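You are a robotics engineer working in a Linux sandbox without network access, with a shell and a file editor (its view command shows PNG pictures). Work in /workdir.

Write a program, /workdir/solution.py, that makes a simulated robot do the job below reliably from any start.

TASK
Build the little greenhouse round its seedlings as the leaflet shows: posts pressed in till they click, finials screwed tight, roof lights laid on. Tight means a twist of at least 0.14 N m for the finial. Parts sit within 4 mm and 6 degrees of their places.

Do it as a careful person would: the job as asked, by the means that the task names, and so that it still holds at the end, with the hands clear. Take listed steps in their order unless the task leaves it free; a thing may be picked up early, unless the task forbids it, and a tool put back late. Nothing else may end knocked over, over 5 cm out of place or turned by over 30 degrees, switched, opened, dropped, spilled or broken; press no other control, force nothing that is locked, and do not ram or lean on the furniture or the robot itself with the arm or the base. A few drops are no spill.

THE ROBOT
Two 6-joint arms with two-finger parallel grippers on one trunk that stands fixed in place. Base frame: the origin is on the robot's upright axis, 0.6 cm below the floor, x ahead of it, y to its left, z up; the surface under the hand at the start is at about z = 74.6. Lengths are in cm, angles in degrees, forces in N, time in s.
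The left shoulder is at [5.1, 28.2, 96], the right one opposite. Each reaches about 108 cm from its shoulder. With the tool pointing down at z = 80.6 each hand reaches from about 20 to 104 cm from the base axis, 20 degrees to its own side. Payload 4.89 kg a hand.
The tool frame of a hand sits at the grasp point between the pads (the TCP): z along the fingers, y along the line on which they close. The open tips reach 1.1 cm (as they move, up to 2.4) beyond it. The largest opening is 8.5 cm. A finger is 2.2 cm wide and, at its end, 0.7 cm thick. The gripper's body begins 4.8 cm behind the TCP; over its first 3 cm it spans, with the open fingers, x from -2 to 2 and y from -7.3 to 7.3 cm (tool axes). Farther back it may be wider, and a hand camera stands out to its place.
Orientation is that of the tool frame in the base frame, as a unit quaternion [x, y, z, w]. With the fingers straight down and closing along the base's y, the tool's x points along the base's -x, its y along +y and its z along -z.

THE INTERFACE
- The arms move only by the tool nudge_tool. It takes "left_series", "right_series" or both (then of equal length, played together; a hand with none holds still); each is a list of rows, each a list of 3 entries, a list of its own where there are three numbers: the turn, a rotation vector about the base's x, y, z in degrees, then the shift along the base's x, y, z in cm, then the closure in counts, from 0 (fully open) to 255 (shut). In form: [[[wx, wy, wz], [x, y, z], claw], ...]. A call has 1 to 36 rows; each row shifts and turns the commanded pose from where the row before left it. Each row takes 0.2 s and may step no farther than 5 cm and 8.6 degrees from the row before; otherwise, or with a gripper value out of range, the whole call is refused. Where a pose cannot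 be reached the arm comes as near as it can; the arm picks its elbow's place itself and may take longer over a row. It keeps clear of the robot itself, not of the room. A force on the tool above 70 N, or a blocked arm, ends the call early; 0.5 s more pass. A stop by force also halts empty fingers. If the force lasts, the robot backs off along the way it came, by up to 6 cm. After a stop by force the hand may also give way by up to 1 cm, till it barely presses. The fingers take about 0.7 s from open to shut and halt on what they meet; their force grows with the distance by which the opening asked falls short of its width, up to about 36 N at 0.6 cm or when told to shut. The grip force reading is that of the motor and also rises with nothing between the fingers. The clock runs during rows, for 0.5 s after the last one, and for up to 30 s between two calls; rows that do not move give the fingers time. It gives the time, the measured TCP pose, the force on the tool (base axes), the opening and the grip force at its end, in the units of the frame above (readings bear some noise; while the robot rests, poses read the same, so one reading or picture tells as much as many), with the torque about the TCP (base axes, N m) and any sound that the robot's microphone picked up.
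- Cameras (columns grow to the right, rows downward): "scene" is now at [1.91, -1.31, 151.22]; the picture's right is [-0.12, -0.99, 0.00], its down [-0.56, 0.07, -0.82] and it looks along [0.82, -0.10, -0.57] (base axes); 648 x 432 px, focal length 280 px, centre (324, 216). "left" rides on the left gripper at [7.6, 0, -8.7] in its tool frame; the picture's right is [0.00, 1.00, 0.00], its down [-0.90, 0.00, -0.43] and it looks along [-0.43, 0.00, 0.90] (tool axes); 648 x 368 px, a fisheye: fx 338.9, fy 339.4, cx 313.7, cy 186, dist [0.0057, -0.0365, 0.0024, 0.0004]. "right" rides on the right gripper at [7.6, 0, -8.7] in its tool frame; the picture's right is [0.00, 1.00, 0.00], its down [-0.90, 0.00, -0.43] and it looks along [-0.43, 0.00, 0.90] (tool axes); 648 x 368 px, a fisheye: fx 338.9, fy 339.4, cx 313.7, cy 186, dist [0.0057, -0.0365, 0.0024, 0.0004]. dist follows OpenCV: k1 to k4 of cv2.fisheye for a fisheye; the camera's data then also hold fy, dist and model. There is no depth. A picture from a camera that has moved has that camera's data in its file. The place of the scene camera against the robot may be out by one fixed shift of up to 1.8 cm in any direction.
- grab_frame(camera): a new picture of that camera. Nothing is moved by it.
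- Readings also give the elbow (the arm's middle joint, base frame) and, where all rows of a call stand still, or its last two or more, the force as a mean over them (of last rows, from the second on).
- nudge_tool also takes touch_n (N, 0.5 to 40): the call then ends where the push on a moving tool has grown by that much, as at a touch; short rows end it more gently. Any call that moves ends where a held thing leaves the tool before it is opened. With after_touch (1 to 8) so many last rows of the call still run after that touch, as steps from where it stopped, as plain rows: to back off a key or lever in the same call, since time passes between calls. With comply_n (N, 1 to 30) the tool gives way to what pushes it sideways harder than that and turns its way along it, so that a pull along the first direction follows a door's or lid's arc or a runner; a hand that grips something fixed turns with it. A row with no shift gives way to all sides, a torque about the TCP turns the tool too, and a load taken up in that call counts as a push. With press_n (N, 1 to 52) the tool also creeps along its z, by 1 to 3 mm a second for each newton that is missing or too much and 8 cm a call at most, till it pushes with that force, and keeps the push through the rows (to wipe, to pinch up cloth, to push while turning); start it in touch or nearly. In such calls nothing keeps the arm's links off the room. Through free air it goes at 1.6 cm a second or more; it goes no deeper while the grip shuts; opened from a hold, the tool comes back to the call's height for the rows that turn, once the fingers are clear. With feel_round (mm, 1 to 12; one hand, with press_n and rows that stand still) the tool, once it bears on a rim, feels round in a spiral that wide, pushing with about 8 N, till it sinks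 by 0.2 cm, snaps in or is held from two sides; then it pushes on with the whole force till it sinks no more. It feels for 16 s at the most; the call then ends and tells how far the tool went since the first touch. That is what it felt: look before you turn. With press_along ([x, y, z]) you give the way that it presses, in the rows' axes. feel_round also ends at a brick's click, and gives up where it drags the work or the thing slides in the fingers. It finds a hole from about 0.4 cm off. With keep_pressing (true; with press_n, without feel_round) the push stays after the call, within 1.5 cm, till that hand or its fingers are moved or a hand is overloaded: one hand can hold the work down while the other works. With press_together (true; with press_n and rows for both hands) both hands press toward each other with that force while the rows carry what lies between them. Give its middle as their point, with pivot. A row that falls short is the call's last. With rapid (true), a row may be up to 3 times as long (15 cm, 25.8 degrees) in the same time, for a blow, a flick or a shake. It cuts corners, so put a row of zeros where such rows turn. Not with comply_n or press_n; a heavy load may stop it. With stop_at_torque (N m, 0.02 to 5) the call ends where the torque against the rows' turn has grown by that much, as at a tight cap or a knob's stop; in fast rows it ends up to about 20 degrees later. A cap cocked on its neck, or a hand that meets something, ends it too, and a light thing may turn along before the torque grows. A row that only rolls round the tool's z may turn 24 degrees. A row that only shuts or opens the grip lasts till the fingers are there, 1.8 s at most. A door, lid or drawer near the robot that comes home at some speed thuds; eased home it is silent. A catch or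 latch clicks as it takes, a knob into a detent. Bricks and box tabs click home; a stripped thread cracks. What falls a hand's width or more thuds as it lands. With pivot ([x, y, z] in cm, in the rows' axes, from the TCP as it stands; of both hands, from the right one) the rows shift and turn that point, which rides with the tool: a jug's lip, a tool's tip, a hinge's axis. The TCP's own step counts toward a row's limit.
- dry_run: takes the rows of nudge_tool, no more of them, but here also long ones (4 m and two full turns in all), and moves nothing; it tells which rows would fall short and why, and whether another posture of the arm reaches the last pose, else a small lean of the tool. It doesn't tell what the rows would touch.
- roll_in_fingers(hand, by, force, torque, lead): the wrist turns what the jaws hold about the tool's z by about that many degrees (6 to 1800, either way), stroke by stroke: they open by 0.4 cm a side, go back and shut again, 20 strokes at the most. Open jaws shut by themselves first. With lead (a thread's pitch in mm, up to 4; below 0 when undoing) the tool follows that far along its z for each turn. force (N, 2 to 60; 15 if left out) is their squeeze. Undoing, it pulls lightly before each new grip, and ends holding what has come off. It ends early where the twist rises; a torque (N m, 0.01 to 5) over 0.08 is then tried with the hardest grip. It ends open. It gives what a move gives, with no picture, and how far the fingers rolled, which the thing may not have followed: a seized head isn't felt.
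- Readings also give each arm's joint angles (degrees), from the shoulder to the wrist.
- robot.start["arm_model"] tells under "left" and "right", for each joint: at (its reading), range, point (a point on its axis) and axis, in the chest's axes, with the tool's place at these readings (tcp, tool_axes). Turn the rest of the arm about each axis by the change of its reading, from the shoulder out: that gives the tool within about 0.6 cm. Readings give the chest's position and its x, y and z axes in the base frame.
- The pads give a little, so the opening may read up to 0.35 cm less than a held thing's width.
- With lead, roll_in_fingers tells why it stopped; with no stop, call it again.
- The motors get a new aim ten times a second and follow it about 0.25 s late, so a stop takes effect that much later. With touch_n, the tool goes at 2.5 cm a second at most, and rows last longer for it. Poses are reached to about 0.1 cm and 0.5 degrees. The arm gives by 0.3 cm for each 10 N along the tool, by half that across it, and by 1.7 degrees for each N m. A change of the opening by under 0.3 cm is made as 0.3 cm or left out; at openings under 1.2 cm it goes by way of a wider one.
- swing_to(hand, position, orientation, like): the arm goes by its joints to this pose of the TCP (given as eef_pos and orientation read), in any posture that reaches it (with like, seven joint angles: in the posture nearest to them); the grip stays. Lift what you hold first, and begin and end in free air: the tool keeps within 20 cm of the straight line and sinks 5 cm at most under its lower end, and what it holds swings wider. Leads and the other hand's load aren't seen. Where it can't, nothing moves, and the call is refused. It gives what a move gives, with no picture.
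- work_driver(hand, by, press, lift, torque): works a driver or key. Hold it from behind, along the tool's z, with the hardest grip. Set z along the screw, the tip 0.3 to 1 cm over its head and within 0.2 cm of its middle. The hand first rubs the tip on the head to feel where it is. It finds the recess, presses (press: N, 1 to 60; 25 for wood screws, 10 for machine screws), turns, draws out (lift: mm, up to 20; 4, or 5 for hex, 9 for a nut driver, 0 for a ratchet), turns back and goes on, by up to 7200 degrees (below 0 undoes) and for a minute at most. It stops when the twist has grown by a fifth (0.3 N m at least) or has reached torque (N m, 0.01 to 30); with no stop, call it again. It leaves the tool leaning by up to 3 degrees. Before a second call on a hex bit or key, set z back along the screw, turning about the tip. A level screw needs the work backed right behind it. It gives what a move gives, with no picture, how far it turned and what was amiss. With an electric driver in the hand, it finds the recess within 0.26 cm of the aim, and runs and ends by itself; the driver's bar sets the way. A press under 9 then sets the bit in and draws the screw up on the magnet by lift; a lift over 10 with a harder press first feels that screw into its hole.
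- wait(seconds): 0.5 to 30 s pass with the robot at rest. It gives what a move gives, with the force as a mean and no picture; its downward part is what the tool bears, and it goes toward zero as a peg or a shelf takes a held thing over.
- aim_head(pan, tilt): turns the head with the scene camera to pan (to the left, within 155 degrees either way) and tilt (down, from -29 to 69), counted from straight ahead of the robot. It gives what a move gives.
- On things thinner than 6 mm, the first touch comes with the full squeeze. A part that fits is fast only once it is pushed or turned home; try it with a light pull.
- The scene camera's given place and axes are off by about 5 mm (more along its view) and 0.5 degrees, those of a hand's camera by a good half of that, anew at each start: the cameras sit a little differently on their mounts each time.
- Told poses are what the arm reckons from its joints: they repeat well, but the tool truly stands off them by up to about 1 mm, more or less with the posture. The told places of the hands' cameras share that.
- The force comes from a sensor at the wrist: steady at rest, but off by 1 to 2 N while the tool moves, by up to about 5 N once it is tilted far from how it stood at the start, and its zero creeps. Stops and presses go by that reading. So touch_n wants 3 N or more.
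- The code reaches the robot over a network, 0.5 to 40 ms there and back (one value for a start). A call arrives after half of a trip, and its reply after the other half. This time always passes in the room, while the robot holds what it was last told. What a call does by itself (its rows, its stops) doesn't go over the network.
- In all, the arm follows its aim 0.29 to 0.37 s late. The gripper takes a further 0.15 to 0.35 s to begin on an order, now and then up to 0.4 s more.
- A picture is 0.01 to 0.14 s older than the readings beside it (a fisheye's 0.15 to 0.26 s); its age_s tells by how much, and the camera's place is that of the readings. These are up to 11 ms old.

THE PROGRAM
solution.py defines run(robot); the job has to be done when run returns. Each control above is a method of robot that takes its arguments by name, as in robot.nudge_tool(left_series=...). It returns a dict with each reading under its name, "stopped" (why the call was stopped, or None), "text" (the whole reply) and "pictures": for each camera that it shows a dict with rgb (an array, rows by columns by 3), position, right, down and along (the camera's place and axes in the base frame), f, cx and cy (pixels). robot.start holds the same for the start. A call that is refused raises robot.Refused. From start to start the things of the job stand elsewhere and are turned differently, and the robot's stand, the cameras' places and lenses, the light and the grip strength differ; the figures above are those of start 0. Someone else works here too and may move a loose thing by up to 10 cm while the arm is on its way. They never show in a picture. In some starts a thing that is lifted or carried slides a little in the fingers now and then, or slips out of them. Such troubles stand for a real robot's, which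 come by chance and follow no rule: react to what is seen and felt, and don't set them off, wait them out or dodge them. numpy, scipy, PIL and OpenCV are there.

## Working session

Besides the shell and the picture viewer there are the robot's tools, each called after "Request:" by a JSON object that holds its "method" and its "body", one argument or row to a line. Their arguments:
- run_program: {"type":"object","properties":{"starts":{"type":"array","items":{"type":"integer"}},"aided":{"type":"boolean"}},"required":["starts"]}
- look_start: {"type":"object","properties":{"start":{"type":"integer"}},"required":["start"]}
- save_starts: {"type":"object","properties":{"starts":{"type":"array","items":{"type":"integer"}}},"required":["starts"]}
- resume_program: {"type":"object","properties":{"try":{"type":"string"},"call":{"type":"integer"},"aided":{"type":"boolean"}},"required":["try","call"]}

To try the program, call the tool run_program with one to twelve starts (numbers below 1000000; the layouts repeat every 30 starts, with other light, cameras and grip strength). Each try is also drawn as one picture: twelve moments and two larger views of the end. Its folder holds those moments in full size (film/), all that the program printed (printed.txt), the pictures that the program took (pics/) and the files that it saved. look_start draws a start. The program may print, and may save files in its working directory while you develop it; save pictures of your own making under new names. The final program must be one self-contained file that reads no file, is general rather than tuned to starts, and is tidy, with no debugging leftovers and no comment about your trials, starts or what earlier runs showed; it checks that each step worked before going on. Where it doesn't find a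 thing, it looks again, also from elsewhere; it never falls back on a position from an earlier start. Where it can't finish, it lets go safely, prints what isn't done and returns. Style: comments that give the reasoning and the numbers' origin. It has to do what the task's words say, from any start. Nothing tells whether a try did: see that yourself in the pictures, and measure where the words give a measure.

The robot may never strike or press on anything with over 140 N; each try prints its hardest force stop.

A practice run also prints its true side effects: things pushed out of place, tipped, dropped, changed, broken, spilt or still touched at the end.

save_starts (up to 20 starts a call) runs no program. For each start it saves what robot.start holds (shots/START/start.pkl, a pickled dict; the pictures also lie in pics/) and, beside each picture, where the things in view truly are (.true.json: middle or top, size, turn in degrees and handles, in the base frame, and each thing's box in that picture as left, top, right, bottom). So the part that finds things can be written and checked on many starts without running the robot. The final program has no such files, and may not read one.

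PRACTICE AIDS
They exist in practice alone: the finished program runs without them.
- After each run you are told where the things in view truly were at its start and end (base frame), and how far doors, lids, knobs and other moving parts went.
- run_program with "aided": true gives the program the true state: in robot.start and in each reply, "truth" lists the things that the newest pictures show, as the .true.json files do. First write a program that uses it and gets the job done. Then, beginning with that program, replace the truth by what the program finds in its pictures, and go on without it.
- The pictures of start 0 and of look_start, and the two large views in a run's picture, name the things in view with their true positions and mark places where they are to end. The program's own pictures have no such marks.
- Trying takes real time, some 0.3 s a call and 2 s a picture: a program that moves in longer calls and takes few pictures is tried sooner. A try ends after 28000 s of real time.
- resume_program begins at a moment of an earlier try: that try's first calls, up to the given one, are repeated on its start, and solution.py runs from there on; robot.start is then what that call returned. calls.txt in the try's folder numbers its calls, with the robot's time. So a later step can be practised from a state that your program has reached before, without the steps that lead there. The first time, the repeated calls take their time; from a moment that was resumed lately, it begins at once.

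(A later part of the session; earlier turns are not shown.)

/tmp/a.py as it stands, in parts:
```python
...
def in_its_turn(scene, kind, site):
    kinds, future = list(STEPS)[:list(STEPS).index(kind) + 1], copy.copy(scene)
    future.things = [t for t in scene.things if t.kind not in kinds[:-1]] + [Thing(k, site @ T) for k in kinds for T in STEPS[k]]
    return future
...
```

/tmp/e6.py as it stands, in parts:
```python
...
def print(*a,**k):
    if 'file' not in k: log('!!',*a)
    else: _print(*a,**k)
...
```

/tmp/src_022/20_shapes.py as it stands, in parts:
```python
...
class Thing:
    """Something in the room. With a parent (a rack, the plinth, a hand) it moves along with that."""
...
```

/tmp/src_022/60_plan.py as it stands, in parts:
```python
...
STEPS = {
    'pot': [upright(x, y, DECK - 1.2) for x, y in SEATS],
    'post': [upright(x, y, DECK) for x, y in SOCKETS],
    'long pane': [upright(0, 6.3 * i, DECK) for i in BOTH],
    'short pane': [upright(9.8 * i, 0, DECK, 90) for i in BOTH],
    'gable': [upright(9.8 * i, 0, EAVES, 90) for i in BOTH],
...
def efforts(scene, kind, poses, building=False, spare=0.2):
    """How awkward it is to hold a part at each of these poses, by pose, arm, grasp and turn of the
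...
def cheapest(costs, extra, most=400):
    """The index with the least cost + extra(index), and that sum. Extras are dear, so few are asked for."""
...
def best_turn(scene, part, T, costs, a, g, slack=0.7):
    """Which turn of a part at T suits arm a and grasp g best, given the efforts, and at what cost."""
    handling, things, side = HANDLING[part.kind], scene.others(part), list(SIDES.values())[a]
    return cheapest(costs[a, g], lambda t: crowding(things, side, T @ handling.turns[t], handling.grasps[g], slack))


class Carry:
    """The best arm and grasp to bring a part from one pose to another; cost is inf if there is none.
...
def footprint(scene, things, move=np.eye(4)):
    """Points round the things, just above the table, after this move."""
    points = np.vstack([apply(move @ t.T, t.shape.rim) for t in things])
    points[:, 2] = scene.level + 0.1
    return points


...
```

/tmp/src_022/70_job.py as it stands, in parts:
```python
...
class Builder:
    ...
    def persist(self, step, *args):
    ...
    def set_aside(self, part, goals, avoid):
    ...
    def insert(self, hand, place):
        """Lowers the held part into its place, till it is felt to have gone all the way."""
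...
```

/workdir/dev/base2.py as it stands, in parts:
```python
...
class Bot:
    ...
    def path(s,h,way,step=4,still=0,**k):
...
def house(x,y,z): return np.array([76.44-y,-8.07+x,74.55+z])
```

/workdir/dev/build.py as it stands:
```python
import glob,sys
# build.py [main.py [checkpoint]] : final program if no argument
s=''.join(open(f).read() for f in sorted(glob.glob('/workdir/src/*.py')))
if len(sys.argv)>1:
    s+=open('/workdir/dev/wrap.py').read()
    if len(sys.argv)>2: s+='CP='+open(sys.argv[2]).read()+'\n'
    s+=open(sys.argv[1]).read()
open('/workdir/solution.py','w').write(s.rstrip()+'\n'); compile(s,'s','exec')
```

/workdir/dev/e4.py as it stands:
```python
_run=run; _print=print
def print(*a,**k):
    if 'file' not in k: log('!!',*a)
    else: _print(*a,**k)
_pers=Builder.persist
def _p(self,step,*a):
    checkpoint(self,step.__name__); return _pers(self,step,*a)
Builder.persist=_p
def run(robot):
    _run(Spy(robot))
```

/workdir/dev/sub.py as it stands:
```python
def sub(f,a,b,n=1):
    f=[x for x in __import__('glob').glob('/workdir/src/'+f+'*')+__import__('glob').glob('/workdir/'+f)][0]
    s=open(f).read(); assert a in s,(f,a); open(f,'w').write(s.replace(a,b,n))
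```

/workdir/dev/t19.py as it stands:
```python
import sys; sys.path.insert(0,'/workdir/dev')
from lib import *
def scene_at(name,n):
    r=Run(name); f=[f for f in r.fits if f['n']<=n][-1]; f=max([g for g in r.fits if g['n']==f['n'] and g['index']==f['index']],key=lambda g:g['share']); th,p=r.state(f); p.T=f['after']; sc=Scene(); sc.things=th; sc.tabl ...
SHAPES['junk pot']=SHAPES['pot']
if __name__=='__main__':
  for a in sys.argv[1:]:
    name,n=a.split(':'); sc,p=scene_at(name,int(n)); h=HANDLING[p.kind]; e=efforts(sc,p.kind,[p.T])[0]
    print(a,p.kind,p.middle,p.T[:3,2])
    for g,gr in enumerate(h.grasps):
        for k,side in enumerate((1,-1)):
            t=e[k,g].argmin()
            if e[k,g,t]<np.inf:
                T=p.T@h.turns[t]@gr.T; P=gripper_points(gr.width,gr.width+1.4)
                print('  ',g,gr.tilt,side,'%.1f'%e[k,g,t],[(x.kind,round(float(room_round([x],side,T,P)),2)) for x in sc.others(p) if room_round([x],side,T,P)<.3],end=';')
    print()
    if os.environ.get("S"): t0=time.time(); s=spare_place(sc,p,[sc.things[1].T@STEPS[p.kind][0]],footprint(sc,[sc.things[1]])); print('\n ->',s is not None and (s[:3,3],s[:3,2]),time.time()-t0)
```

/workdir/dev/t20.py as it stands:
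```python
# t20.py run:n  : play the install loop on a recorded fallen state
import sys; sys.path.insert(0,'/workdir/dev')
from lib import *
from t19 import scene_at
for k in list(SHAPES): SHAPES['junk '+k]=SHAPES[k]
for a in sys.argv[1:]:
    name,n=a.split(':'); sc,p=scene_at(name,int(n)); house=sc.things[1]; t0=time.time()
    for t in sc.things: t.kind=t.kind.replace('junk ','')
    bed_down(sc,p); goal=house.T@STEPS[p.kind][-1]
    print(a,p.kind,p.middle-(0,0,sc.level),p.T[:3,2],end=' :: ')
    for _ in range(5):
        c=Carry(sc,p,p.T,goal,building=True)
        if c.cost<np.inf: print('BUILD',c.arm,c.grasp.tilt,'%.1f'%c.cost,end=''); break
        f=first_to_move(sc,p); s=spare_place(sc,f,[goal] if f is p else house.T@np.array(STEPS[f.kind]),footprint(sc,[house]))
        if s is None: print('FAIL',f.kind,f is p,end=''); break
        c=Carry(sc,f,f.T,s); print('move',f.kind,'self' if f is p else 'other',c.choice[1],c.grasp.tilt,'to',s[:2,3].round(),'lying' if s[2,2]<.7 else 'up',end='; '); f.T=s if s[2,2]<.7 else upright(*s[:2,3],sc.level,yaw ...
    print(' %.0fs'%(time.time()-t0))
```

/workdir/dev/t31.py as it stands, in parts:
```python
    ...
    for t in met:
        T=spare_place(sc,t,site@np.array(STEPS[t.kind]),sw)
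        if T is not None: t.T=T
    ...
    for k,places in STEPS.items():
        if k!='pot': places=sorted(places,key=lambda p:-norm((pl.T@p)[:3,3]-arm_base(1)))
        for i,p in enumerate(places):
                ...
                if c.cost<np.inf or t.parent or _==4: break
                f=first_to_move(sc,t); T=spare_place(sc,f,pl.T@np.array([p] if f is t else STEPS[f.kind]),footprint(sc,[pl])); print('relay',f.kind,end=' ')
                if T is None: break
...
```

```bash
cd /workdir && cat dev/sub.py && cat > /tmp/e.py <<'E'
import sys; sys.path.insert(0,'/workdir/dev')
from sub import sub
sub('60','''def spare_place(scene, part, goals, avoid):
    """A free place on the table, off the points to avoid, that a part can be brought to and from
    which it can go on to one of its goals."""
''','''def in_its_turn(scene, kind, site):
    """The scene as it will be when the last part of this kind is fitted to the plinth at that site."""
    kinds, future = list(STEPS)[:list(STEPS).index(kind) + 1], copy.copy(scene)
    future.things = [t for t in scene.things if t.kind not in kinds[:-1]]
    future.things += [Thing(fitted, site @ place) for fitted in kinds for place in STEPS[fitted]]
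    return future


def spare_place(scene, part, site, places, avoid):
    """A free place on the table, off the points to avoid, that a part can be brought to and from
    which it can go on to one of these places on the plinth at that site."""
''')
sub('60','''    later = efforts(scene, part.kind, goals, building=True).min((0, -1))
''','''    later = efforts(scene, part.kind, site @ np.array(places), building=True).min((0, -1))
''')
sub('60','''    costs = (now + there).min((1, 2)) + (there + later).min((1, 2))
''','''    costs = (now + there).min((1, 2)) + (there + later).min((1, 2))
    legs = (now, scene), (later, in_its_turn(scene, part.kind, site))
''')
sub('60','''        for other in (now, later):
            if cost < np.inf:
                cost += cheapest(other + there[i], lambda a, g: best_turn(
                    scene, part, spots[i], turned[i], a, g)[1] - there[i, a, g])[1]
''','''        for other_end, then in legs:
            if cost < np.inf:
                cost += cheapest(other_end + there[i], lambda a, g: best_turn(
                    then, part, spots[i], turned[i], a, g)[1] - there[i, a, g])[1]
''')
sub('70','''    def set_aside(self, part, goals, avoid):
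        spot = spare_place(self.scene, part, goals, avoid)
''','''    def set_aside(self, part, site, places, avoid):
        spot = spare_place(self.scene, part, site, places, avoid)
''')
sub('70','''            house = site if thing is self.house else self.house.T
            self.persist(self.set_aside, part, house @ np.array(STEPS[part.kind]), swept)
''','''            self.persist(self.set_aside, part, site if thing is self.house else self.house.T, STEPS[part.kind], swept)
''')
sub('70','''                goals = self.house.T @ np.array([place] if first is part else STEPS[first.kind])
                self.set_aside(first, goals, footprint(self.scene, [self.house]))
''','''                places = [place] if first is part else STEPS[first.kind]
                self.set_aside(first, self.house.T, places, footprint(self.scene, [self.house]))
''')
sub('70','''    def place_rack(self''','''    def clear_site(self):
        """Sets aside, while there is room to take them, the parts that the frame would stand in the way of."""
        for part in [t for t in self.scene.things if t.kind in STEPS and not t.parent]:
            now, later = (Carry(scene, part, part.T, part.T).cost
                          for scene in (self.scene, in_its_turn(self.scene, part.kind, self.house.T)))
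            if later > now + 3:
                with contextlib.suppress(GivenUp):      # it may yet be got at when its turn comes
                    self.persist(self.set_aside, part, self.house.T, STEPS[part.kind], footprint(self.scene, [self.house]))

    def place_rack(self''')
sub('70','''        for kind, places in self.to_do.items():
            if kind != 'pot':
''','''        for kind, places in self.to_do.items():
            if kind == 'post':
                self.clear_site()
            if kind != 'pot':
''')
E
python /tmp/e.py
python - <<'E'
import re
f='/workdir/dev/t31.py'; s=open(f).read()
s=s.replace("spare_place(sc,t,site@np.array(STEPS[t.kind]),sw)","spare_place(sc,t,site,STEPS[t.kind],sw)")
s=s.replace("spare_place(sc,f,pl.T@np.array([p] if f is t else STEPS[f.kind]),","spare_place(sc,f,pl.T,[p] if f is t else STEPS[f.kind],")
s=s.replace("""        if k!='pot': places=""","""        if k=='post':
            for t in [t for t in sc.things if t.kind in STEPS and not t.parent]:
                n,l=(Carry(s,t,t.T,t.T).cost for s in (sc,in_its_turn(sc,t.kind,pl.T)))
                if l>n+3:
                    T=spare_place(sc,t,pl.T,STEPS[t.kind],footprint(sc,[pl])); print('early',t.kind,'%.1f>%.1f'%(n,l),'NONE' if T is None else '',end=' ')
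                    if T is not None: t.T=T
        if k!='pot': places=""")
open(f,'w').write(s)
f='/workdir/dev/t20.py'; s=open(f).read()
s=s.replace("spare_place(sc,f,[goal] if f is p else house.T@np.array(STEPS[f.kind]),","spare_place(sc,f,house.T,STEPS[p.kind][-1:] if f is p else STEPS[f.kind],")
open(f,'w').write(s)
E
python dev/t31.py 0:0 1:1 2:2 3:3 4:4 5:5 6:6 7:7 8:8 9:9 > /tmp/o1 2>&1 & python dev/t31.py 10:10 11:11 12:12 13:13 14:14 15:15 16:16 17:17 18:18 19:19 > /tmp/o2 2>&1; wait; cat /tmp/o1 /tmp/o2
```

```text
def sub(f,a,b,n=1):
    f=[x for x in __import__('glob').glob('/workdir/src/'+f+'*')+__import__('glob').glob('/workdir/'+f)][0]
    s=open(f).read(); assert a in s,(f,a); open(f,'w').write(s.replace(a,b,n))
== 0:0 site (-2,6|90) 1 rack (-1,0|20) 0 gap 3.3 16s
== 1:1 site (-2,2|15) 0 early finial 0.8>3.9  rack (-3,-1|-0) 0 gap 1.8 6s
== 2:2 site (-14,2|0) 2 rack (0,0|-50) 0 gap 1.9 rack (0,0|0) 0 gap 1.9 15s
== 3:3 site (-8,4|-15) 1 relay finial 11s
== 4:4 site (-12,0|-30) 2 early finial 0.7>3.7  rack (0,0|20) 0 gap 0.3 21s
== 5:5 site (0,0|0) 0 early finial 0.9>7.5  5s
== 6:6 site (-10,4|15) 1 rack (0,0|20) 0 gap 1.6 relay finial 12s
== 7:7 site (-12,2|0) 2 rack (0,0|-60) 0 gap 1.6 rack (0,0|0) 0 gap 1.6 20s
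== 8:8 site (-6,8|15) 1 early finial 3.9>7.8  relay roof light 15s
== 9:9 site (0,0|0) 0 early finial 0.7>4.2  early finial 6.4>11.5  rack (0,0|20) 0 gap 1.2 5s
== 10:10 site (-10,2|-0) 2 early finial 0.7>3.9  rack (1,1|50) 0 gap 1.5 rack (-1,1|-0) 0 gap 1.1 22s
== 11:11 site (-16,6|-15) 2 early finial 0.7>5.1  rack (-1,0|20) 0 gap 0.0 25s
== 12:12 site (-10,0|-0) 3 rack (0,0|20) 0 gap 1.8 19s
== 13:13 site (-4,-2|-15) 0 rack (1,0|40) 0 gap 1.2 rack (-1,-2|-10) 0 gap 1.0 18s
== 14:14 site (-2,2|-15) 0 4s
== 15:15 site (-14,-2|0) 2 rack (0,0|10) 0 gap 2.2 14s
== 16:16 site (0,0|-0) 0 3s
== 17:17 site (-6,4|75) 2 rack (-1,0|-50) 0 gap 1.1 rack (-2,-2|-10) 0 gap 0.6 17s
== 18:18 site (-10,2|-0) 1 rack (-2,1|20) 0 gap 1.1 9s
== 19:19 site (-10,4|30) 1 early finial 0.8>7.7  rack (-1,0|20) 0 gap 1.5 12s
```

```bash
cd /workdir && python dev/build.py dev/e4.py && cp -r src /tmp/src_023
```

```text
(no output)
```

Request:
{"method": "run_program", "body": {
  "starts": [150,152,154,156,159,161,162,163,165,167,168,169],
  "aided": true
}}

```text
start 150: the program ran to its end; ended at 1257 s after 574 calls; force stops 0; side effects: none; picture: runs/023_start150/film.png
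truly, at the start (base frame, cm): greenhouse plinth middle [82.2, -7.6, 75.6], turned -176.0 degrees; potted seedling middle [64.5, -14.6, 77.5], turned -169.0 degrees; potted seedling middle [71.3, -30.1, 77.5], turned 173.0 degrees; potted seedling middle [69.9, -44.1, 77.5], turned 88.0 degrees; potted seedling middle [62.9, -32.9, 77.5], turned -105.0 degrees; potted seedling middle [62.9, -41.1, 77.5], turned -147.0 degrees; long pane middle [97.9, 24.9, 79.9], turned -90.0 degrees; short pane middle [88.9, 25.0, 79.9], turned -90.0 degrees; long pane middle [93.4, 24.9, 79.9], turned -90.0 degrees; short pane middle [84.4, 25.0, 79.9], turned -90.0 degrees; gable middle [92.0, 44.0, 77.7], turned -122.0 degrees; roof light middle [80.8, -30.9, 75.8], turned 86.0 degrees; gable middle [64.6, 28.0, 77.7], turned 150.0 degrees; roof light middle [98.3, -32.9, 75.8], turned 177.0 degrees; ridge beam middle [66.1, 5.2, 74.9], turned -97.0 degrees; corner post middle [73.7, 30.5, 81.0], turned -85.0 degrees
truly, at the end (base frame, cm): greenhouse plinth middle [72.2, -7.7, 75.6], turned -175.0 degrees; potted seedling middle [66.1, -5.4, 78.7], turned 120.0 degrees; potted seedling middle [66.6, -10.9, 78.7], turned -167.0 degrees; potted seedling middle [78.0, -4.3, 78.7], turned -39.0 degrees; potted seedling middle [78.5, -10.0, 78.7], turned -97.0 degrees; long pane middle [71.7, -1.4, 81.7], turned 5.0 degrees; short pane middle [62.5, -8.5, 81.7], turned -85.0 degrees; long pane middle [72.7, -14.0, 81.7], turned 5.0 degrees; short pane middle [82.0, -6.8, 81.7], turned -85.0 degrees; gable middle [62.5, -8.5, 90.1], turned -176.0 degrees; roof light middle [72.8, -12.6, 90.3], turned 5.0 degrees; gable middle [82.0, -6.8, 90.1], turned -175.0 degrees; roof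 light middle [71.9, -2.7, 90.3], turned -175.0 degrees; ridge beam middle [72.2, -7.7, 92.1], turned 5.0 degrees; corner post middle [62.0, -2.2, 81.6], turned -85.0 degrees; corner post middle [63.0, -14.8, 81.6], turned 5.0 degrees

start 152: the program ran to its end; ended at 1245 s after 564 calls; force stops 0; side effects: none; picture: runs/023_start152/film.png
truly, at the start (base frame, cm): greenhouse plinth middle [86.6, -6.2, 75.5], turned -1.0 degrees; potted seedling middle [63.8, -34.6, 77.4], turned -28.0 degrees; potted seedling middle [85.9, -22.4, 77.4], turned -89.0 degrees; potted seedling middle [72.0, -54.7, 77.4], turned 27.0 degrees; potted seedling middle [73.7, -33.2, 77.4], turned 96.0 degrees; potted seedling middle [66.4, -47.0, 77.4], turned 172.0 degrees; long pane middle [99.4, 16.8, 79.9], turned -105.0 degrees; short pane middle [90.8, 19.2, 79.9], turned -105.0 degrees; long pane middle [95.1, 18.0, 79.9], turned -105.0 degrees; short pane middle [86.4, 20.4, 79.9], turned -105.0 degrees; gable middle [68.1, 16.5, 77.6], turned -1.0 degrees; roof light middle [81.5, -37.7, 75.7], turned -94.0 degrees; gable middle [72.6, 21.1, 77.6], turned -6.0 degrees; roof light middle [99.9, -45.7, 75.7], turned -48.0 degrees; ridge beam middle [63.0, -6.5, 74.8], turned 90.0 degrees; corner post middle [79.3, 31.4, 80.9], turned -97.0 degrees
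truly, at the end (base frame, cm): greenhouse plinth middle [72.8, -4.3, 75.5], turned -1.0 degrees; potted seedling middle [78.8, -7.2, 78.6], turned -30.0 degrees; potted seedling middle [66.8, -1.4, 78.6], turned -151.0 degrees; potted seedling middle [78.9, -1.6, 78.6], turned 102.0 degrees; potted seedling middle [66.7, -7.0, 78.6], turned 111.0 degrees; potted seedling middle [72.8, -4.2, 78.6], turned -159.0 degrees; long pane middle [72.9, 2.0, 81.7], turned 179.0 degrees; short pane middle [63.0, -4.0, 81.7], turned 89.0 degrees; long pane middle [72.6, -10.6, 81.7], turned 179.0 degrees; short pane middle [82.5, -4.5, 81.7], turned 89.0 degrees; gable middle [82.6, -4.5, 90.0], turned -1.0 degrees; roof light middle [72.8, -9.3, 90.2], turned 179.0 degrees; gable middle [63.0, -4.1, 90.0], turned -2.0 degrees; roof light middle [72.8, 0.7, 90.2], turned -1.0 degrees; ridge beam middle [72.7, -4.2, 92.0], turned -1.0 degrees; corner post middle [82.7, 1.8, 81.5], turned 178.0 degrees

start 154: the program ran to its end; ended at 1128 s after 581 calls; force stops 0; side effects: none; picture: runs/023_start154/film.png
truly, at the start (base frame, cm): greenhouse plinth middle [86.2, -0.2, 74.4], turned -40.0 degrees; potted seedling middle [70.4, -45.4, 76.3], turned -116.0 degrees; potted seedling middle [76.0, -37.1, 76.3], turned 102.0 degrees; potted seedling middle [79.0, -22.8, 76.3], turned -102.0 degrees; potted seedling middle [67.5, -36.6, 76.3], turned -14.0 degrees; potted seedling middle [70.1, -22.0, 76.3], turned 114.0 degrees; long pane middle [97.1, 26.4, 78.7], turned -92.0 degrees; short pane middle [88.1, 26.7, 78.7], turned -92.0 degrees; long pane middle [92.6, 26.5, 78.7], turned -92.0 degrees; short pane middle [83.6, 26.9, 78.7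], turned -92.0 degrees; gable middle [69.4, 42.6, 76.5], turned 86.0 degrees; roof light middle [88.3, -31.1, 74.6], turned -89.0 degrees; gable middle [65.8, 25.4, 76.5], turned -30.0 degrees; roof light middle [103.8, -27.2, 74.6], turned -90.0 degrees; ridge beam middle [68.1, -5.2, 73.7], turned -90.0 degrees; corner post middle [77.1, 32.8, 79.8], turned -87.0 degrees
truly, at the end (base frame, cm): greenhouse plinth middle [76.0, -0.2, 74.4], turned 50.0 degrees; potted seedling middle [76.1, -0.2, 77.5], turned -82.0 degrees; potted seedling middle [70.1, -2.9, 77.5], turned 121.0 degrees; potted seedling middle [77.8, 6.3, 77.5], turned -52.0 degrees; potted seedling middle [74.3, -6.6, 77.5], turned -53.0 degrees; potted seedling middle [82.1, 2.6, 77.5], turned 104.0 degrees; long pane middle [71.2, 3.9, 80.5], turned 50.0 degrees; short pane middle [82.4, 7.3, 80.5], turned -40.0 degrees; long pane middle [80.8, -4.3, 80.5], turned 50.0 degrees; short pane middle [69.7, -7.6, 80.5], turned -40.0 degrees; gable middle [82.3, 7.3, 88.9], turned 50.0 degrees; roof light middle [88.3, -31.1, 74.6], turned -89.0 degrees; gable middle [69.7, -7.6, 88.9], turned -130.0 degrees; roof light middle [103.8, -27.2, 74.6], turned -90.0 degrees; ridge beam middle [76.1, -0.2, 90.9], turned -130.0 degrees; corner post middle [64.9, -3.6, 80.4], turned -131.0 degrees

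start 156: the program ran to its end; ended at 1221 s after 580 calls; force stops 0; side effects: none; picture: runs/023_start156/film.png
truly, at the start (base frame, cm): greenhouse plinth middle [81.5, -10.7, 76.1], turned 63.0 degrees; potted seedling middle [73.0, -29.9, 78.0], turned -97.0 degrees; potted seedling middle [75.0, -37.4, 78.0], turned -55.0 degrees; potted seedling middle [75.3, -48.3, 78.0], turned -10.0 degrees; potted seedling middle [75.4, -57.0, 78.0], turned -3.0 degrees; potted seedling middle [66.6, -36.9, 78.0], turned 90.0 degrees; long pane middle [96.2, 20.2, 80.4], turned -100.0 degrees; short pane middle [87.3, 21.7, 80.4], turned -100.0 degrees; long pane middle [91.7, 20.9, 80.4], turned -100.0 degrees; short pane middle [82.9, 22.4, 80.4], turned -100.0 degrees; gable middle [64.3, 29.6, 78.2], turned 180.0 degrees; roof light middle [83.2, -38.4, 76.3], turned -90.0 degrees; gable middle [68.9, 21.4, 78.2], turned -6.0 degrees; roof light middle [92.1, -39.3, 76.3], turned -89.0 degrees; ridge beam middle [61.9, -7.1, 75.4], turned -96.0 degrees; corner post middle [75.5, 25.2, 81.5], turned -94.0 degrees
truly, at the end (base frame, cm): greenhouse plinth middle [71.9, -6.7, 76.1], turned 79.0 degrees; potted seedling middle [70.4, -0.2, 79.2], turned -126.0 degrees; potted seedling middle [75.8, -1.4, 79.2], turned -6.0 degrees; potted seedling middle [68.0, -12.1, 79.2], turned 23.0 degrees; potted seedling middle [73.5, -13.2, 79.2], turned -13.0 degrees; potted seedling middle [72.0, -6.8, 79.2], turned 122.0 degrees; long pane middle [65.7, -5.4, 82.2], turned -102.0 degrees; short pane middle [69.9, -16.4, 82.2], turned -11.0 degrees; long pane middle [78.0, -8.0, 82.2], turned -101.0 degrees; short pane middle [73.9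, 2.8, 82.2], turned -12.0 degrees; gable middle [70.0, -16.4, 90.6], turned 79.0 degrees; roof light middle [76.8, -7.7, 90.8], turned -101.0 degrees; gable middle [73.8, 2.9, 90.6], turned 78.0 degrees; roof light middle [67.0, -5.8, 90.8], turned -101.0 degrees; ridge beam middle [71.9, -6.7, 92.6], turned -101.0 degrees; corner post middle [67.7, 4.1, 82.1], turned -101.0 degrees

start 159: the program ran to its end; ended at 1212 s after 548 calls; force stops 0; side effects: none; picture: runs/023_start159/film.png
truly, at the start (base frame, cm): greenhouse plinth middle [81.5, 1.9, 76.1], turned -85.0 degrees; potted seedling middle [69.4, -38.1, 78.0], turned -20.0 degrees; potted seedling middle [63.9, -11.9, 78.0], turned -10.0 degrees; potted seedling middle [83.1, -16.4, 78.0], turned 90.0 degrees; potted seedling middle [61.3, -24.6, 78.0], turned -12.0 degrees; potted seedling middle [60.6, -42.2, 78.0], turned 157.0 degrees; long pane middle [98.4, 28.8, 80.5], turned -86.0 degrees; short pane middle [89.5, 28.2, 80.5], turned -86.0 degrees; long pane middle [94.0, 28.5, 80.5], turned -86.0 degrees; short pane middle [85.0, 27.9, 80.5], turned -86.0 degrees; gable middle [72.0, 40.1, 78.2], turned -87.0 degrees; roof light middle [78.7, -34.7, 76.3], turned -99.0 degrees; gable middle [71.4, 26.5, 78.2], turned 0.0 degrees; roof light middle [97.9, -38.6, 76.3], turned -130.0 degrees; ridge beam middle [67.1, 3.6, 75.4], turned 77.0 degrees; corner post middle [77.6, 34.0, 81.5], turned -93.0 degrees
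truly, at the end (base frame, cm): greenhouse plinth middle [81.6, 2.0, 76.1], turned -86.0 degrees; potted seedling middle [78.4, 7.8, 79.2], turned -30.0 degrees; potted seedling middle [81.6, 1.9, 79.2], turned -7.0 degrees; potted seedling middle [83.9, 8.1, 79.2], turned 109.0 degrees; potted seedling middle [84.8, -3.9, 79.2], turned 8.0 degrees; potted seedling middle [79.3, -4.2, 79.2], turned -171.0 degrees; long pane middle [75.3, 1.6, 82.3], turned -86.0 degrees; short pane middle [80.9, 11.7, 82.3], turned 4.0 degrees; long pane middle [87.9, 2.4, 82.3], turned -86.0 degrees; short pane middle [82.3, -7.8, 82.3], turned 4.0 degrees; gable middle [82.3, -7.8, 90.6], turned -86.0 degrees; roof light middle [76.6, 1.6, 90.8], turned -86.0 degrees; gable middle [80.9, 11.7, 90.6], turned 94.0 degrees; roof light middle [86.5, 2.3, 90.8], turned -86.0 degrees; ridge beam middle [81.6, 2.0, 92.6], turned -86.0 degrees; corner post middle [76.0, -8.2, 82.1], turned -176.0 degrees

start 161: the program ran to its end; ended at 1243 s after 545 calls; force stops 0; side effects: none; picture: runs/023_start161/film.png
truly, at the start (base frame, cm): greenhouse plinth middle [92.7, -2.6, 75.9], turned 93.0 degrees; potted seedling middle [68.9, -24.7, 77.8], turned -177.0 degrees; potted seedling middle [76.9, 3.7, 77.8], turned 40.0 degrees; potted seedling middle [66.5, -31.4, 77.8], turned 180.0 degrees; potted seedling middle [77.8, -36.6, 77.8], turned -41.0 degrees; potted seedling middle [72.8, -17.6, 77.8], turned -118.0 degrees; long pane middle [98.0, 26.8, 80.3], turned -96.0 degrees; short pane middle [89.0, 27.8, 80.3], turned -96.0 degrees; long pane middle [93.5, 27.3, 80.3], turned -96.0 degrees; short pane middle [84.5, 28.3, 80.3], turned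 -96.0 degrees; gable middle [65.3, 30.9, 78.0], turned -12.0 degrees; roof light middle [86.2, -30.1, 76.1], turned -91.0 degrees; gable middle [71.9, 31.6, 78.0], turned -3.0 degrees; roof light middle [102.5, -28.2, 76.1], turned -102.0 degrees; ridge beam middle [68.3, 9.2, 75.2], turned 102.0 degrees; corner post middle [77.5, 37.2, 81.3], turned -89.0 degrees
truly, at the end (base frame, cm): greenhouse plinth middle [77.8, 3.3, 75.9], turned 79.0 degrees; potted seedling middle [73.9, -2.1, 79.0], turned 172.0 degrees; potted seedling middle [76.1, 9.8, 79.0], turned 30.0 degrees; potted seedling middle [81.7, 8.6, 79.0], turned -145.0 degrees; potted seedling middle [79.4, -3.2, 79.0], turned -81.0 degrees; potted seedling middle [77.9, 3.3, 79.0], turned -114.0 degrees; long pane middle [71.6, 4.5, 82.1], turned -101.0 degrees; short pane middle [75.9, -6.3, 82.1], turned -11.0 degrees; long pane middle [84.0, 2.1, 82.1], turned -101.0 degrees; short pane middle [79.7, 12.9, 82.1], turned -11.0 degrees; gable middle [75.9, -6.4, 90.4], turned -101.0 degrees; roof light middle [72.9, 4.2, 90.6], turned -101.0 degrees; gable middle [79.6, 12.9, 90.4], turned -101.0 degrees; roof light middle [82.7, 2.4, 90.6], turned -101.0 degrees; ridge beam middle [77.8, 3.3, 92.4], turned -101.0 degrees; corner post middle [85.9, 11.7, 82.0], turned 169.0 degrees

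start 162: the program ran to its end; ended at 1285 s after 597 calls; force stops 0; side effects: none; picture: runs/023_start162/film.png
truly, at the start (base frame, cm): greenhouse plinth middle [82.0, 2.1, 75.4], turned -175.0 degrees; potted seedling middle [71.8, -25.6, 77.3], turned 34.0 degrees; potted seedling middle [93.5, -17.2, 77.3], turned -71.0 degrees; potted seedling middle [69.6, -50.0, 77.3], turned 75.0 degrees; potted seedling middle [80.8, -11.7, 77.3], turned 52.0 degrees; potted seedling middle [64.4, -23.6, 77.3], turned -10.0 degrees; long pane middle [96.8, 22.1, 79.8], turned -97.0 degrees; short pane middle [87.9, 23.2, 79.8], turned -97.0 degrees; long pane middle [92.4, 22.7, 79.8], turned -97.0 degrees; short pane middle [83.4, 23.8, 79.8], turned -97.0 degrees; gable middle [64.6, 14.9, 77.5], turned 4.0 degrees; roof light middle [83.8, -33.4, 75.6], turned -96.0 degrees; gable middle [69.1, 23.0, 77.5], turned 11.0 degrees; roof light middle [96.3, -33.3, 75.6], turned -99.0 degrees; ridge beam middle [66.7, -7.0, 74.7], turned -86.0 degrees; corner post middle [75.5, 34.9, 80.8], turned -88.0 degrees
truly, at the end (base frame, cm): greenhouse plinth middle [75.9, -1.7, 75.4], turned -101.0 degrees; potted seedling middle [76.0, -1.7, 78.5], turned 52.0 degrees; potted seedling middle [74.4, 4.7, 78.5], turned 53.0 degrees; potted seedling middle [77.6, -8.1, 78.5], turned 47.0 degrees; potted seedling middle [79.8, 3.7, 78.5], turned 55.0 degrees; potted seedling middle [72.1, -7.0, 78.5], turned 8.0 degrees; long pane middle [69.8, -0.5, 81.6], turned -101.0 degrees; short pane middle [74.1, -11.3, 81.6], turned -11.0 degrees; long pane middle [82.2, -2.9, 81.6], turned -101.0 degrees; short pane middle [77.9, 7.9, 81.6],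 turned -11.0 degrees; gable middle [77.8, 7.9, 89.9], turned 78.0 degrees; roof light middle [71.1, -0.5, 90.1], turned -101.0 degrees; gable middle [74.1, -11.3, 89.9], turned 79.0 degrees; roof light middle [80.8, -2.6, 90.1], turned -101.0 degrees; ridge beam middle [75.9, -1.6, 91.9], turned -101.0 degrees; corner post middle [67.9, -10.1, 81.4], turned 169.0 degrees

start 163: the program ran to its end; ended at 1190 s after 555 calls; force stops 0; side effects: none; picture: runs/023_start163/film.png
truly, at the start (base frame, cm): greenhouse plinth middle [82.8, -14.2, 75.8], turned -4.0 degrees; potted seedling middle [80.6, -33.3, 77.7], turned 127.0 degrees; potted seedling middle [66.0, -35.6, 77.7], turned -40.0 degrees; potted seedling middle [69.8, -53.1, 77.7], turned -9.0 degrees; potted seedling middle [58.3, -38.0, 77.7], turned 12.0 degrees; potted seedling middle [66.1, -44.8, 77.7], turned 132.0 degrees; long pane middle [98.7, 11.9, 80.1], turned -91.0 degrees; short pane middle [89.7, 12.2, 80.1], turned -91.0 degrees; long pane middle [94.2, 12.0, 80.1], turned -91.0 degrees; short pane middle [85.2, 12.3, 80.1], turned -91.0 degrees; gable middle [73.0, 13.9, 77.9], turned 171.0 degrees; roof light middle [77.8, -48.9, 76.0], turned 83.0 degrees; gable middle [87.1, 28.0, 77.9], turned 94.0 degrees; roof light middle [95.0, -49.7, 76.0], turned 27.0 degrees; ridge beam middle [61.4, -13.5, 75.1], turned -100.0 degrees; corner post middle [78.4, 15.7, 81.2], turned -95.0 degrees
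truly, at the end (base frame, cm): greenhouse plinth middle [78.8, -16.1, 75.8], turned -18.0 degrees; potted seedling middle [85.5, -15.3, 78.9], turned 138.0 degrees; potted seedling middle [72.3, -16.8, 78.9], turned 4.0 degrees; potted seedling middle [74.0, -11.6, 78.9], turned -12.0 degrees; potted seedling middle [83.8, -20.6, 78.9], turned -52.0 degrees; potted seedling middle [78.9, -16.0, 78.9], turned 158.0 degrees; long pane middle [80.8, -10.2, 81.9], turned -18.0 degrees; short pane middle [69.5, -13.1, 81.9], turned -108.0 degrees; long pane middle [76.8, -22.0, 81.9], turned -18.0 degrees; short pane middle [88.1, -19.2, 81.9], turned -108.0 degrees; gable middle [88.2, -19.1, 90.3], turned 161.0 degrees; roof light middle [77.1, -20.7, 90.5], turned 162.0 degrees; gable middle [69.5, -13.0, 90.3], turned -19.0 degrees; roof light middle [80.5, -11.3, 90.5], turned 162.0 degrees; ridge beam middle [78.8, -16.0, 92.3], turned -18.0 degrees; corner post middle [71.5, -7.0, 81.8], turned -108.0 degrees

start 165: the program ran to its end; ended at 1265 s after 561 calls; force stops 0; side effects: none; picture: runs/023_start165/film.png
truly, at the start (base frame, cm): greenhouse plinth middle [87.0, -7.1, 75.0], turned -177.0 degrees; potted seedling middle [102.0, -49.2, 76.9], turned -2.0 degrees; potted seedling middle [75.0, -31.6, 76.9], turned -59.0 degrees; potted seedling middle [84.2, -55.8, 76.9], turned 101.0 degrees; potted seedling middle [78.2, -23.2, 76.9], turned 165.0 degrees; potted seedling middle [75.8, -52.8, 76.9], turned -65.0 degrees; long pane middle [96.1, 20.9, 79.4], turned -88.0 degrees; short pane middle [87.1, 20.5, 79.4], turned -88.0 degrees; long pane middle [91.6, 20.7, 79.4], turned -88.0 degrees; short pane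 middle [82.6, 20.3, 79.4], turned -88.0 degrees; gable middle [65.5, 15.0, 77.1], turned 3.0 degrees; roof light middle [85.2, -40.3, 75.2], turned -79.0 degrees; gable middle [70.1, 19.7, 77.1], turned 3.0 degrees; roof light middle [100.3, -31.4, 75.2], turned -82.0 degrees; ridge beam middle [64.4, -13.9, 74.3], turned -80.0 degrees; corner post middle [74.5, 25.6, 80.4], turned -84.0 degrees
truly, at the end (base frame, cm): greenhouse plinth middle [73.0, -9.4, 75.0], turned -179.0 degrees; potted seedling middle [78.9, -6.6, 78.1], turned 60.0 degrees; potted seedling middle [66.9, -6.8, 78.1], turned -117.0 degrees; potted seedling middle [79.0, -12.0, 78.1], turned 148.0 degrees; potted seedling middle [67.2, -12.3, 78.1], turned 167.0 degrees; potted seedling middle [73.1, -9.4, 78.1], turned -34.0 degrees; long pane middle [72.9, -3.1, 81.2], turned 1.0 degrees; short pane middle [63.3, -9.5, 81.2], turned -89.0 degrees; long pane middle [73.1, -15.7, 81.2], turned 1.0 degrees; short pane middle [82.8, -9.2, 81.2], turned 91.0 degrees; gable middle [82.8, -9.1, 89.5], turned 1.0 degrees; roof light middle [73.2, -14.3, 89.7], turned -178.0 degrees; gable middle [63.2, -9.6, 89.5], turned 1.0 degrees; roof light middle [73.0, -4.4, 89.7], turned 2.0 degrees; ridge beam middle [73.0, -9.4, 91.5], turned -178.0 degrees; corner post middle [63.1, -3.3, 81.0], turned -89.0 degrees

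start 167: the program ran to its end; ended at 543 s after 326 calls; force stops 0; side effects: none; picture: runs/023_start167/film.png
truly, at the start (base frame, cm): greenhouse plinth middle [86.5, -23.3, 75.7], turned -114.0 degrees; potted seedling middle [68.1, -50.7, 77.6], turned -26.0 degrees; potted seedling middle [70.3, -60.4, 77.6], turned -167.0 degrees; potted seedling middle [68.9, -42.8, 77.6], turned 100.0 degrees; potted seedling middle [59.9, -22.0, 77.6], turned -83.0 degrees; potted seedling middle [63.0, -62.0, 77.6], turned -36.0 degrees; long pane middle [99.1, 2.8, 80.0], turned -97.0 degrees; short pane middle [90.2, 3.8, 80.0], turned -97.0 degrees; long pane middle [94.7, 3.3, 80.0], turned -97.0 degrees; short pane middle [85.7, 4.4, 80.0], turned -97.0 degrees; gable middle [81.4, 20.8, 77.7], turned -91.0 degrees; roof light middle [81.2, -51.3, 75.9], turned -93.0 degrees; gable middle [71.0, -1.6, 77.7], turned -3.0 degrees; roof light middle [95.4, -60.4, 75.9], turned 62.0 degrees; ridge beam middle [65.1, -20.4, 75.0], turned -93.0 degrees; corner post middle [78.5, 14.1, 81.1], turned -98.0 degrees
truly, at the end (base frame, cm): greenhouse plinth middle [80.6, -19.2, 75.7], turned -41.0 degrees; potted seedling middle [78.0, -13.2, 78.8], turned -21.0 degrees; potted seedling middle [87.0, -21.0, 78.8], turned -135.0 degrees; potted seedling middle [74.3, -17.4, 78.8], turned 133.0 degrees; potted seedling middle [83.5, -25.2, 78.8], turned -17.0 degrees; potted seedling middle [80.7, -19.1, 78.8], turned -5.0 degrees; long pane middle [99.1, 2.8, 80.0], turned -97.0 degrees; short pane middle [90.2, 3.8, 80.0], turned -97.0 degrees; long pane middle [94.7, 3.3, 80.0], turned -97.0 degrees; short pane middle [85.7, 4.4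, 80.0], turned -97.0 degrees; gable middle [81.4, 20.8, 77.7], turned -91.0 degrees; roof light middle [81.2, -51.3, 75.9], turned -93.0 degrees; gable middle [60.4, -39.7, 77.7], turned 176.0 degrees; roof light middle [95.4, -60.4, 75.9], turned 62.0 degrees; ridge beam middle [63.2, 2.2, 75.0], turned -94.0 degrees; corner post middle [72.4, 3.2, 75.4], turned -9.0 degrees

start 168: the program ran to its end; ended at 1210 s after 576 calls; force stops 0; side effects: none; picture: runs/023_start168/film.png
truly, at the start (base frame, cm): greenhouse plinth middle [81.7, -10.8, 75.8], turned -82.0 degrees; potted seedling middle [100.0, -33.4, 77.7], turned -70.0 degrees; potted seedling middle [96.8, -20.8, 77.7], turned 61.0 degrees; potted seedling middle [76.3, -29.8, 77.7], turned -93.0 degrees; potted seedling middle [76.9, -42.0, 77.7], turned -21.0 degrees; potted seedling middle [66.6, -33.0, 77.7], turned -70.0 degrees; long pane middle [98.4, 20.2, 80.2], turned -96.0 degrees; short pane middle [89.5, 21.1, 80.2], turned -96.0 degrees; long pane middle [93.9, 20.6, 80.2], turned -96.0 degrees; short pane middle [85.0, 21.5, 80.2], turned -96.0 degrees; gable middle [65.1, 17.7, 77.9], turned -12.0 degrees; roof light middle [85.0, -40.2, 76.0], turned -88.0 degrees; gable middle [71.0, 19.4, 77.9], turned 3.0 degrees; roof light middle [98.4, -54.1, 76.0], turned 92.0 degrees; ridge beam middle [67.8, -17.4, 75.1], turned -91.0 degrees; corner post middle [76.2, 23.2, 81.2], turned -85.0 degrees
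truly, at the end (base frame, cm): greenhouse plinth middle [71.8, -9.0, 75.8], turned -97.0 degrees; potted seedling middle [69.8, -2.6, 78.9], turned 72.0 degrees; potted seedling middle [75.3, -3.4, 78.9], turned 68.0 degrees; potted seedling middle [71.8, -9.0, 78.9], turned -70.0 degrees; potted seedling middle [68.4, -14.5, 78.9], turned 0.0 degrees; potted seedling middle [73.9, -15.3, 78.9], turned -106.0 degrees; long pane middle [65.6, -8.3, 82.0], turned -97.0 degrees; short pane middle [70.6, -18.7, 82.0], turned -7.0 degrees; long pane middle [78.1, -9.7, 82.0], turned -97.0 degrees; short pane middle [73.0, 0.7, 82.0], turned -7.0 degrees; gable middle [70.7, -18.7, 90.3], turned -97.0 degrees; roof light middle [76.7, -9.6, 90.5], turned -97.0 degrees; gable middle [72.9, 0.7, 90.3], turned -97.0 degrees; roof light middle [66.9, -8.4, 90.5], turned -97.0 degrees; ridge beam middle [71.8, -8.9, 92.3], turned -97.0 degrees; corner post middle [66.7, 1.5, 81.8], turned -97.0 degrees

start 169: the program ran to its end; ended at 1234 s after 557 calls; force stops 0; side effects: none; picture: runs/023_start169/film.png
truly, at the start (base frame, cm): greenhouse plinth middle [86.5, -3.0, 74.8], turned 18.0 degrees; potted seedling middle [69.3, -23.5, 76.7], turned 98.0 degrees; potted seedling middle [77.9, -32.4, 76.7], turned -56.0 degrees; potted seedling middle [66.4, -31.1, 76.7], turned 44.0 degrees; potted seedling middle [88.4, -44.9, 76.7], turned -106.0 degrees; potted seedling middle [75.0, -41.4, 76.7], turned -98.0 degrees; long pane middle [98.0, 29.8, 79.1], turned -95.0 degrees; short pane middle [89.1, 30.6, 79.1], turned -95.0 degrees; long pane middle [93.6, 30.2, 79.1], turned -95.0 degrees; short pane middle [84.6, 31.0, 79.1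], turned -95.0 degrees; gable middle [66.6, 19.7, 76.9], turned -8.0 degrees; roof light middle [88.0, -29.5, 75.0], turned -87.0 degrees; gable middle [71.2, 27.3, 76.9], turned 3.0 degrees; roof light middle [101.2, -28.7, 75.0], turned -73.0 degrees; ridge beam middle [67.1, -4.9, 74.1], turned -85.0 degrees; corner post middle [76.1, 37.2, 80.2], turned -90.0 degrees
truly, at the end (base frame, cm): greenhouse plinth middle [76.8, 1.2, 74.8], turned 47.0 degrees; potted seedling middle [74.9, -5.1, 77.9], turned 128.0 degrees; potted seedling middle [76.8, 1.2, 77.9], turned -39.0 degrees; potted seedling middle [82.9, 3.7, 77.9], turned 62.0 degrees; potted seedling middle [70.6, -1.4, 77.9], turned -116.0 degrees; potted seedling middle [78.8, 7.4, 77.9], turned 22.0 degrees; long pane middle [72.1, 5.4, 80.9], turned 48.0 degrees; short pane middle [83.4, 8.4, 80.9], turned -43.0 degrees; long pane middle [81.4, -3.1, 80.9], turned 47.0 degrees; short pane middle [70.2, -6.1, 80.9], turned -43.0 degrees; gable middle [83.4, 8.4, 89.3], turned -133.0 degrees; roof light middle [80.5, -2.1, 89.5], turned -133.0 degrees; gable middle [70.1, -6.0, 89.3], turned 47.0 degrees; roof light middle [73.1, 4.6, 89.5], turned 47.0 degrees; ridge beam middle [76.7, 1.2, 91.3], turned -132.0 degrees; corner post middle [78.7, 12.6, 80.8], turned 138.0 degrees
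```

```bash
cd /workdir && python dev/sum.py 023
```

```text
150 26:beam is not where it was | 2174T | 2152T | 573:BUILT
152 2161T | 2181T | 563:BUILT
154 2123T | 496:finial has slipped out | 520:fingers have missed finial | 532:finial cannot be brought within reach | 544:finial cannot be brought within reach | 556:finial cannot be brought within reach | 568:finial cannot be brought within reach; giving up | 568:Not finished, since finial cannot be brought within reach. Still to be fitted: 1 x finial, 2 x roof light.
156 267:long pane has slipped out | 2126T | 2156T | 579:BUILT
159 88:pot is not where it was | 2156T | 2163T | 547:BUILT
161 2113T | 2170T | 544:BUILT
162 2126T | 499:arm meets something on its way to finial | 2155T | 596:BUILT
163 2164T | 2180T | 554:BUILT
165 41:finial is not where it was | 2176T | 507:feel_round finial 0.91 | 2171T | 560:BUILT
167 45:gable has slipped out | 165:relook pot | 233:feel_round post 0.48 | 280:post has slipped out | 295:post cannot be brought within reach | 301:post cannot be brought within reach | 307:post cannot be brought within reach | 313:post cannot be brought within reach | 319:post cannot be brought within reach; giving up | 319:Not finished, since post cannot be brought within reach. Still to be fitted: 1 x post, 2 x long pane, 2 x shor
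168 194:feel_round post 1.21 | 363:short pane has slipped out | 407:gable has slipped out | 2127T | 2173T | 575:BUILT
169 74:pot is not where it was | 2171T | 2134T | 556:BUILT
pot        gauge 0.00..0.00..0.00 final -0.13..-0.01..0.13 []
post       gauge -0.31..-0.17..-0.01 final -0.07..0.12..0.16 [('-0.31', '156', 168)]
long pane  gauge -0.24..-0.07..0.18 final -0.12..0.06..0.17 []
short pane gauge -0.27..-0.06..0.12 final -0.08..0.03..0.29 []
gable      gauge -0.11..0.05..0.62 final -0.11..-0.00..0.13 [('0.53', '154', 428), ('0.44', '156', 406), ('0.33', '161', 422), ('0.62', '168', 451)]
beam       gauge -0.12..0.03..0.21 final 0.03..0.12..0.14 []
finial     gauge -0.45..-0.17..0.04 final 0.48..0.68..0.72 [('-0.45', '165', 501)]
roof light gauge 0.00..0.00..0.00 final -0.39..-0.03..0.06 []
```

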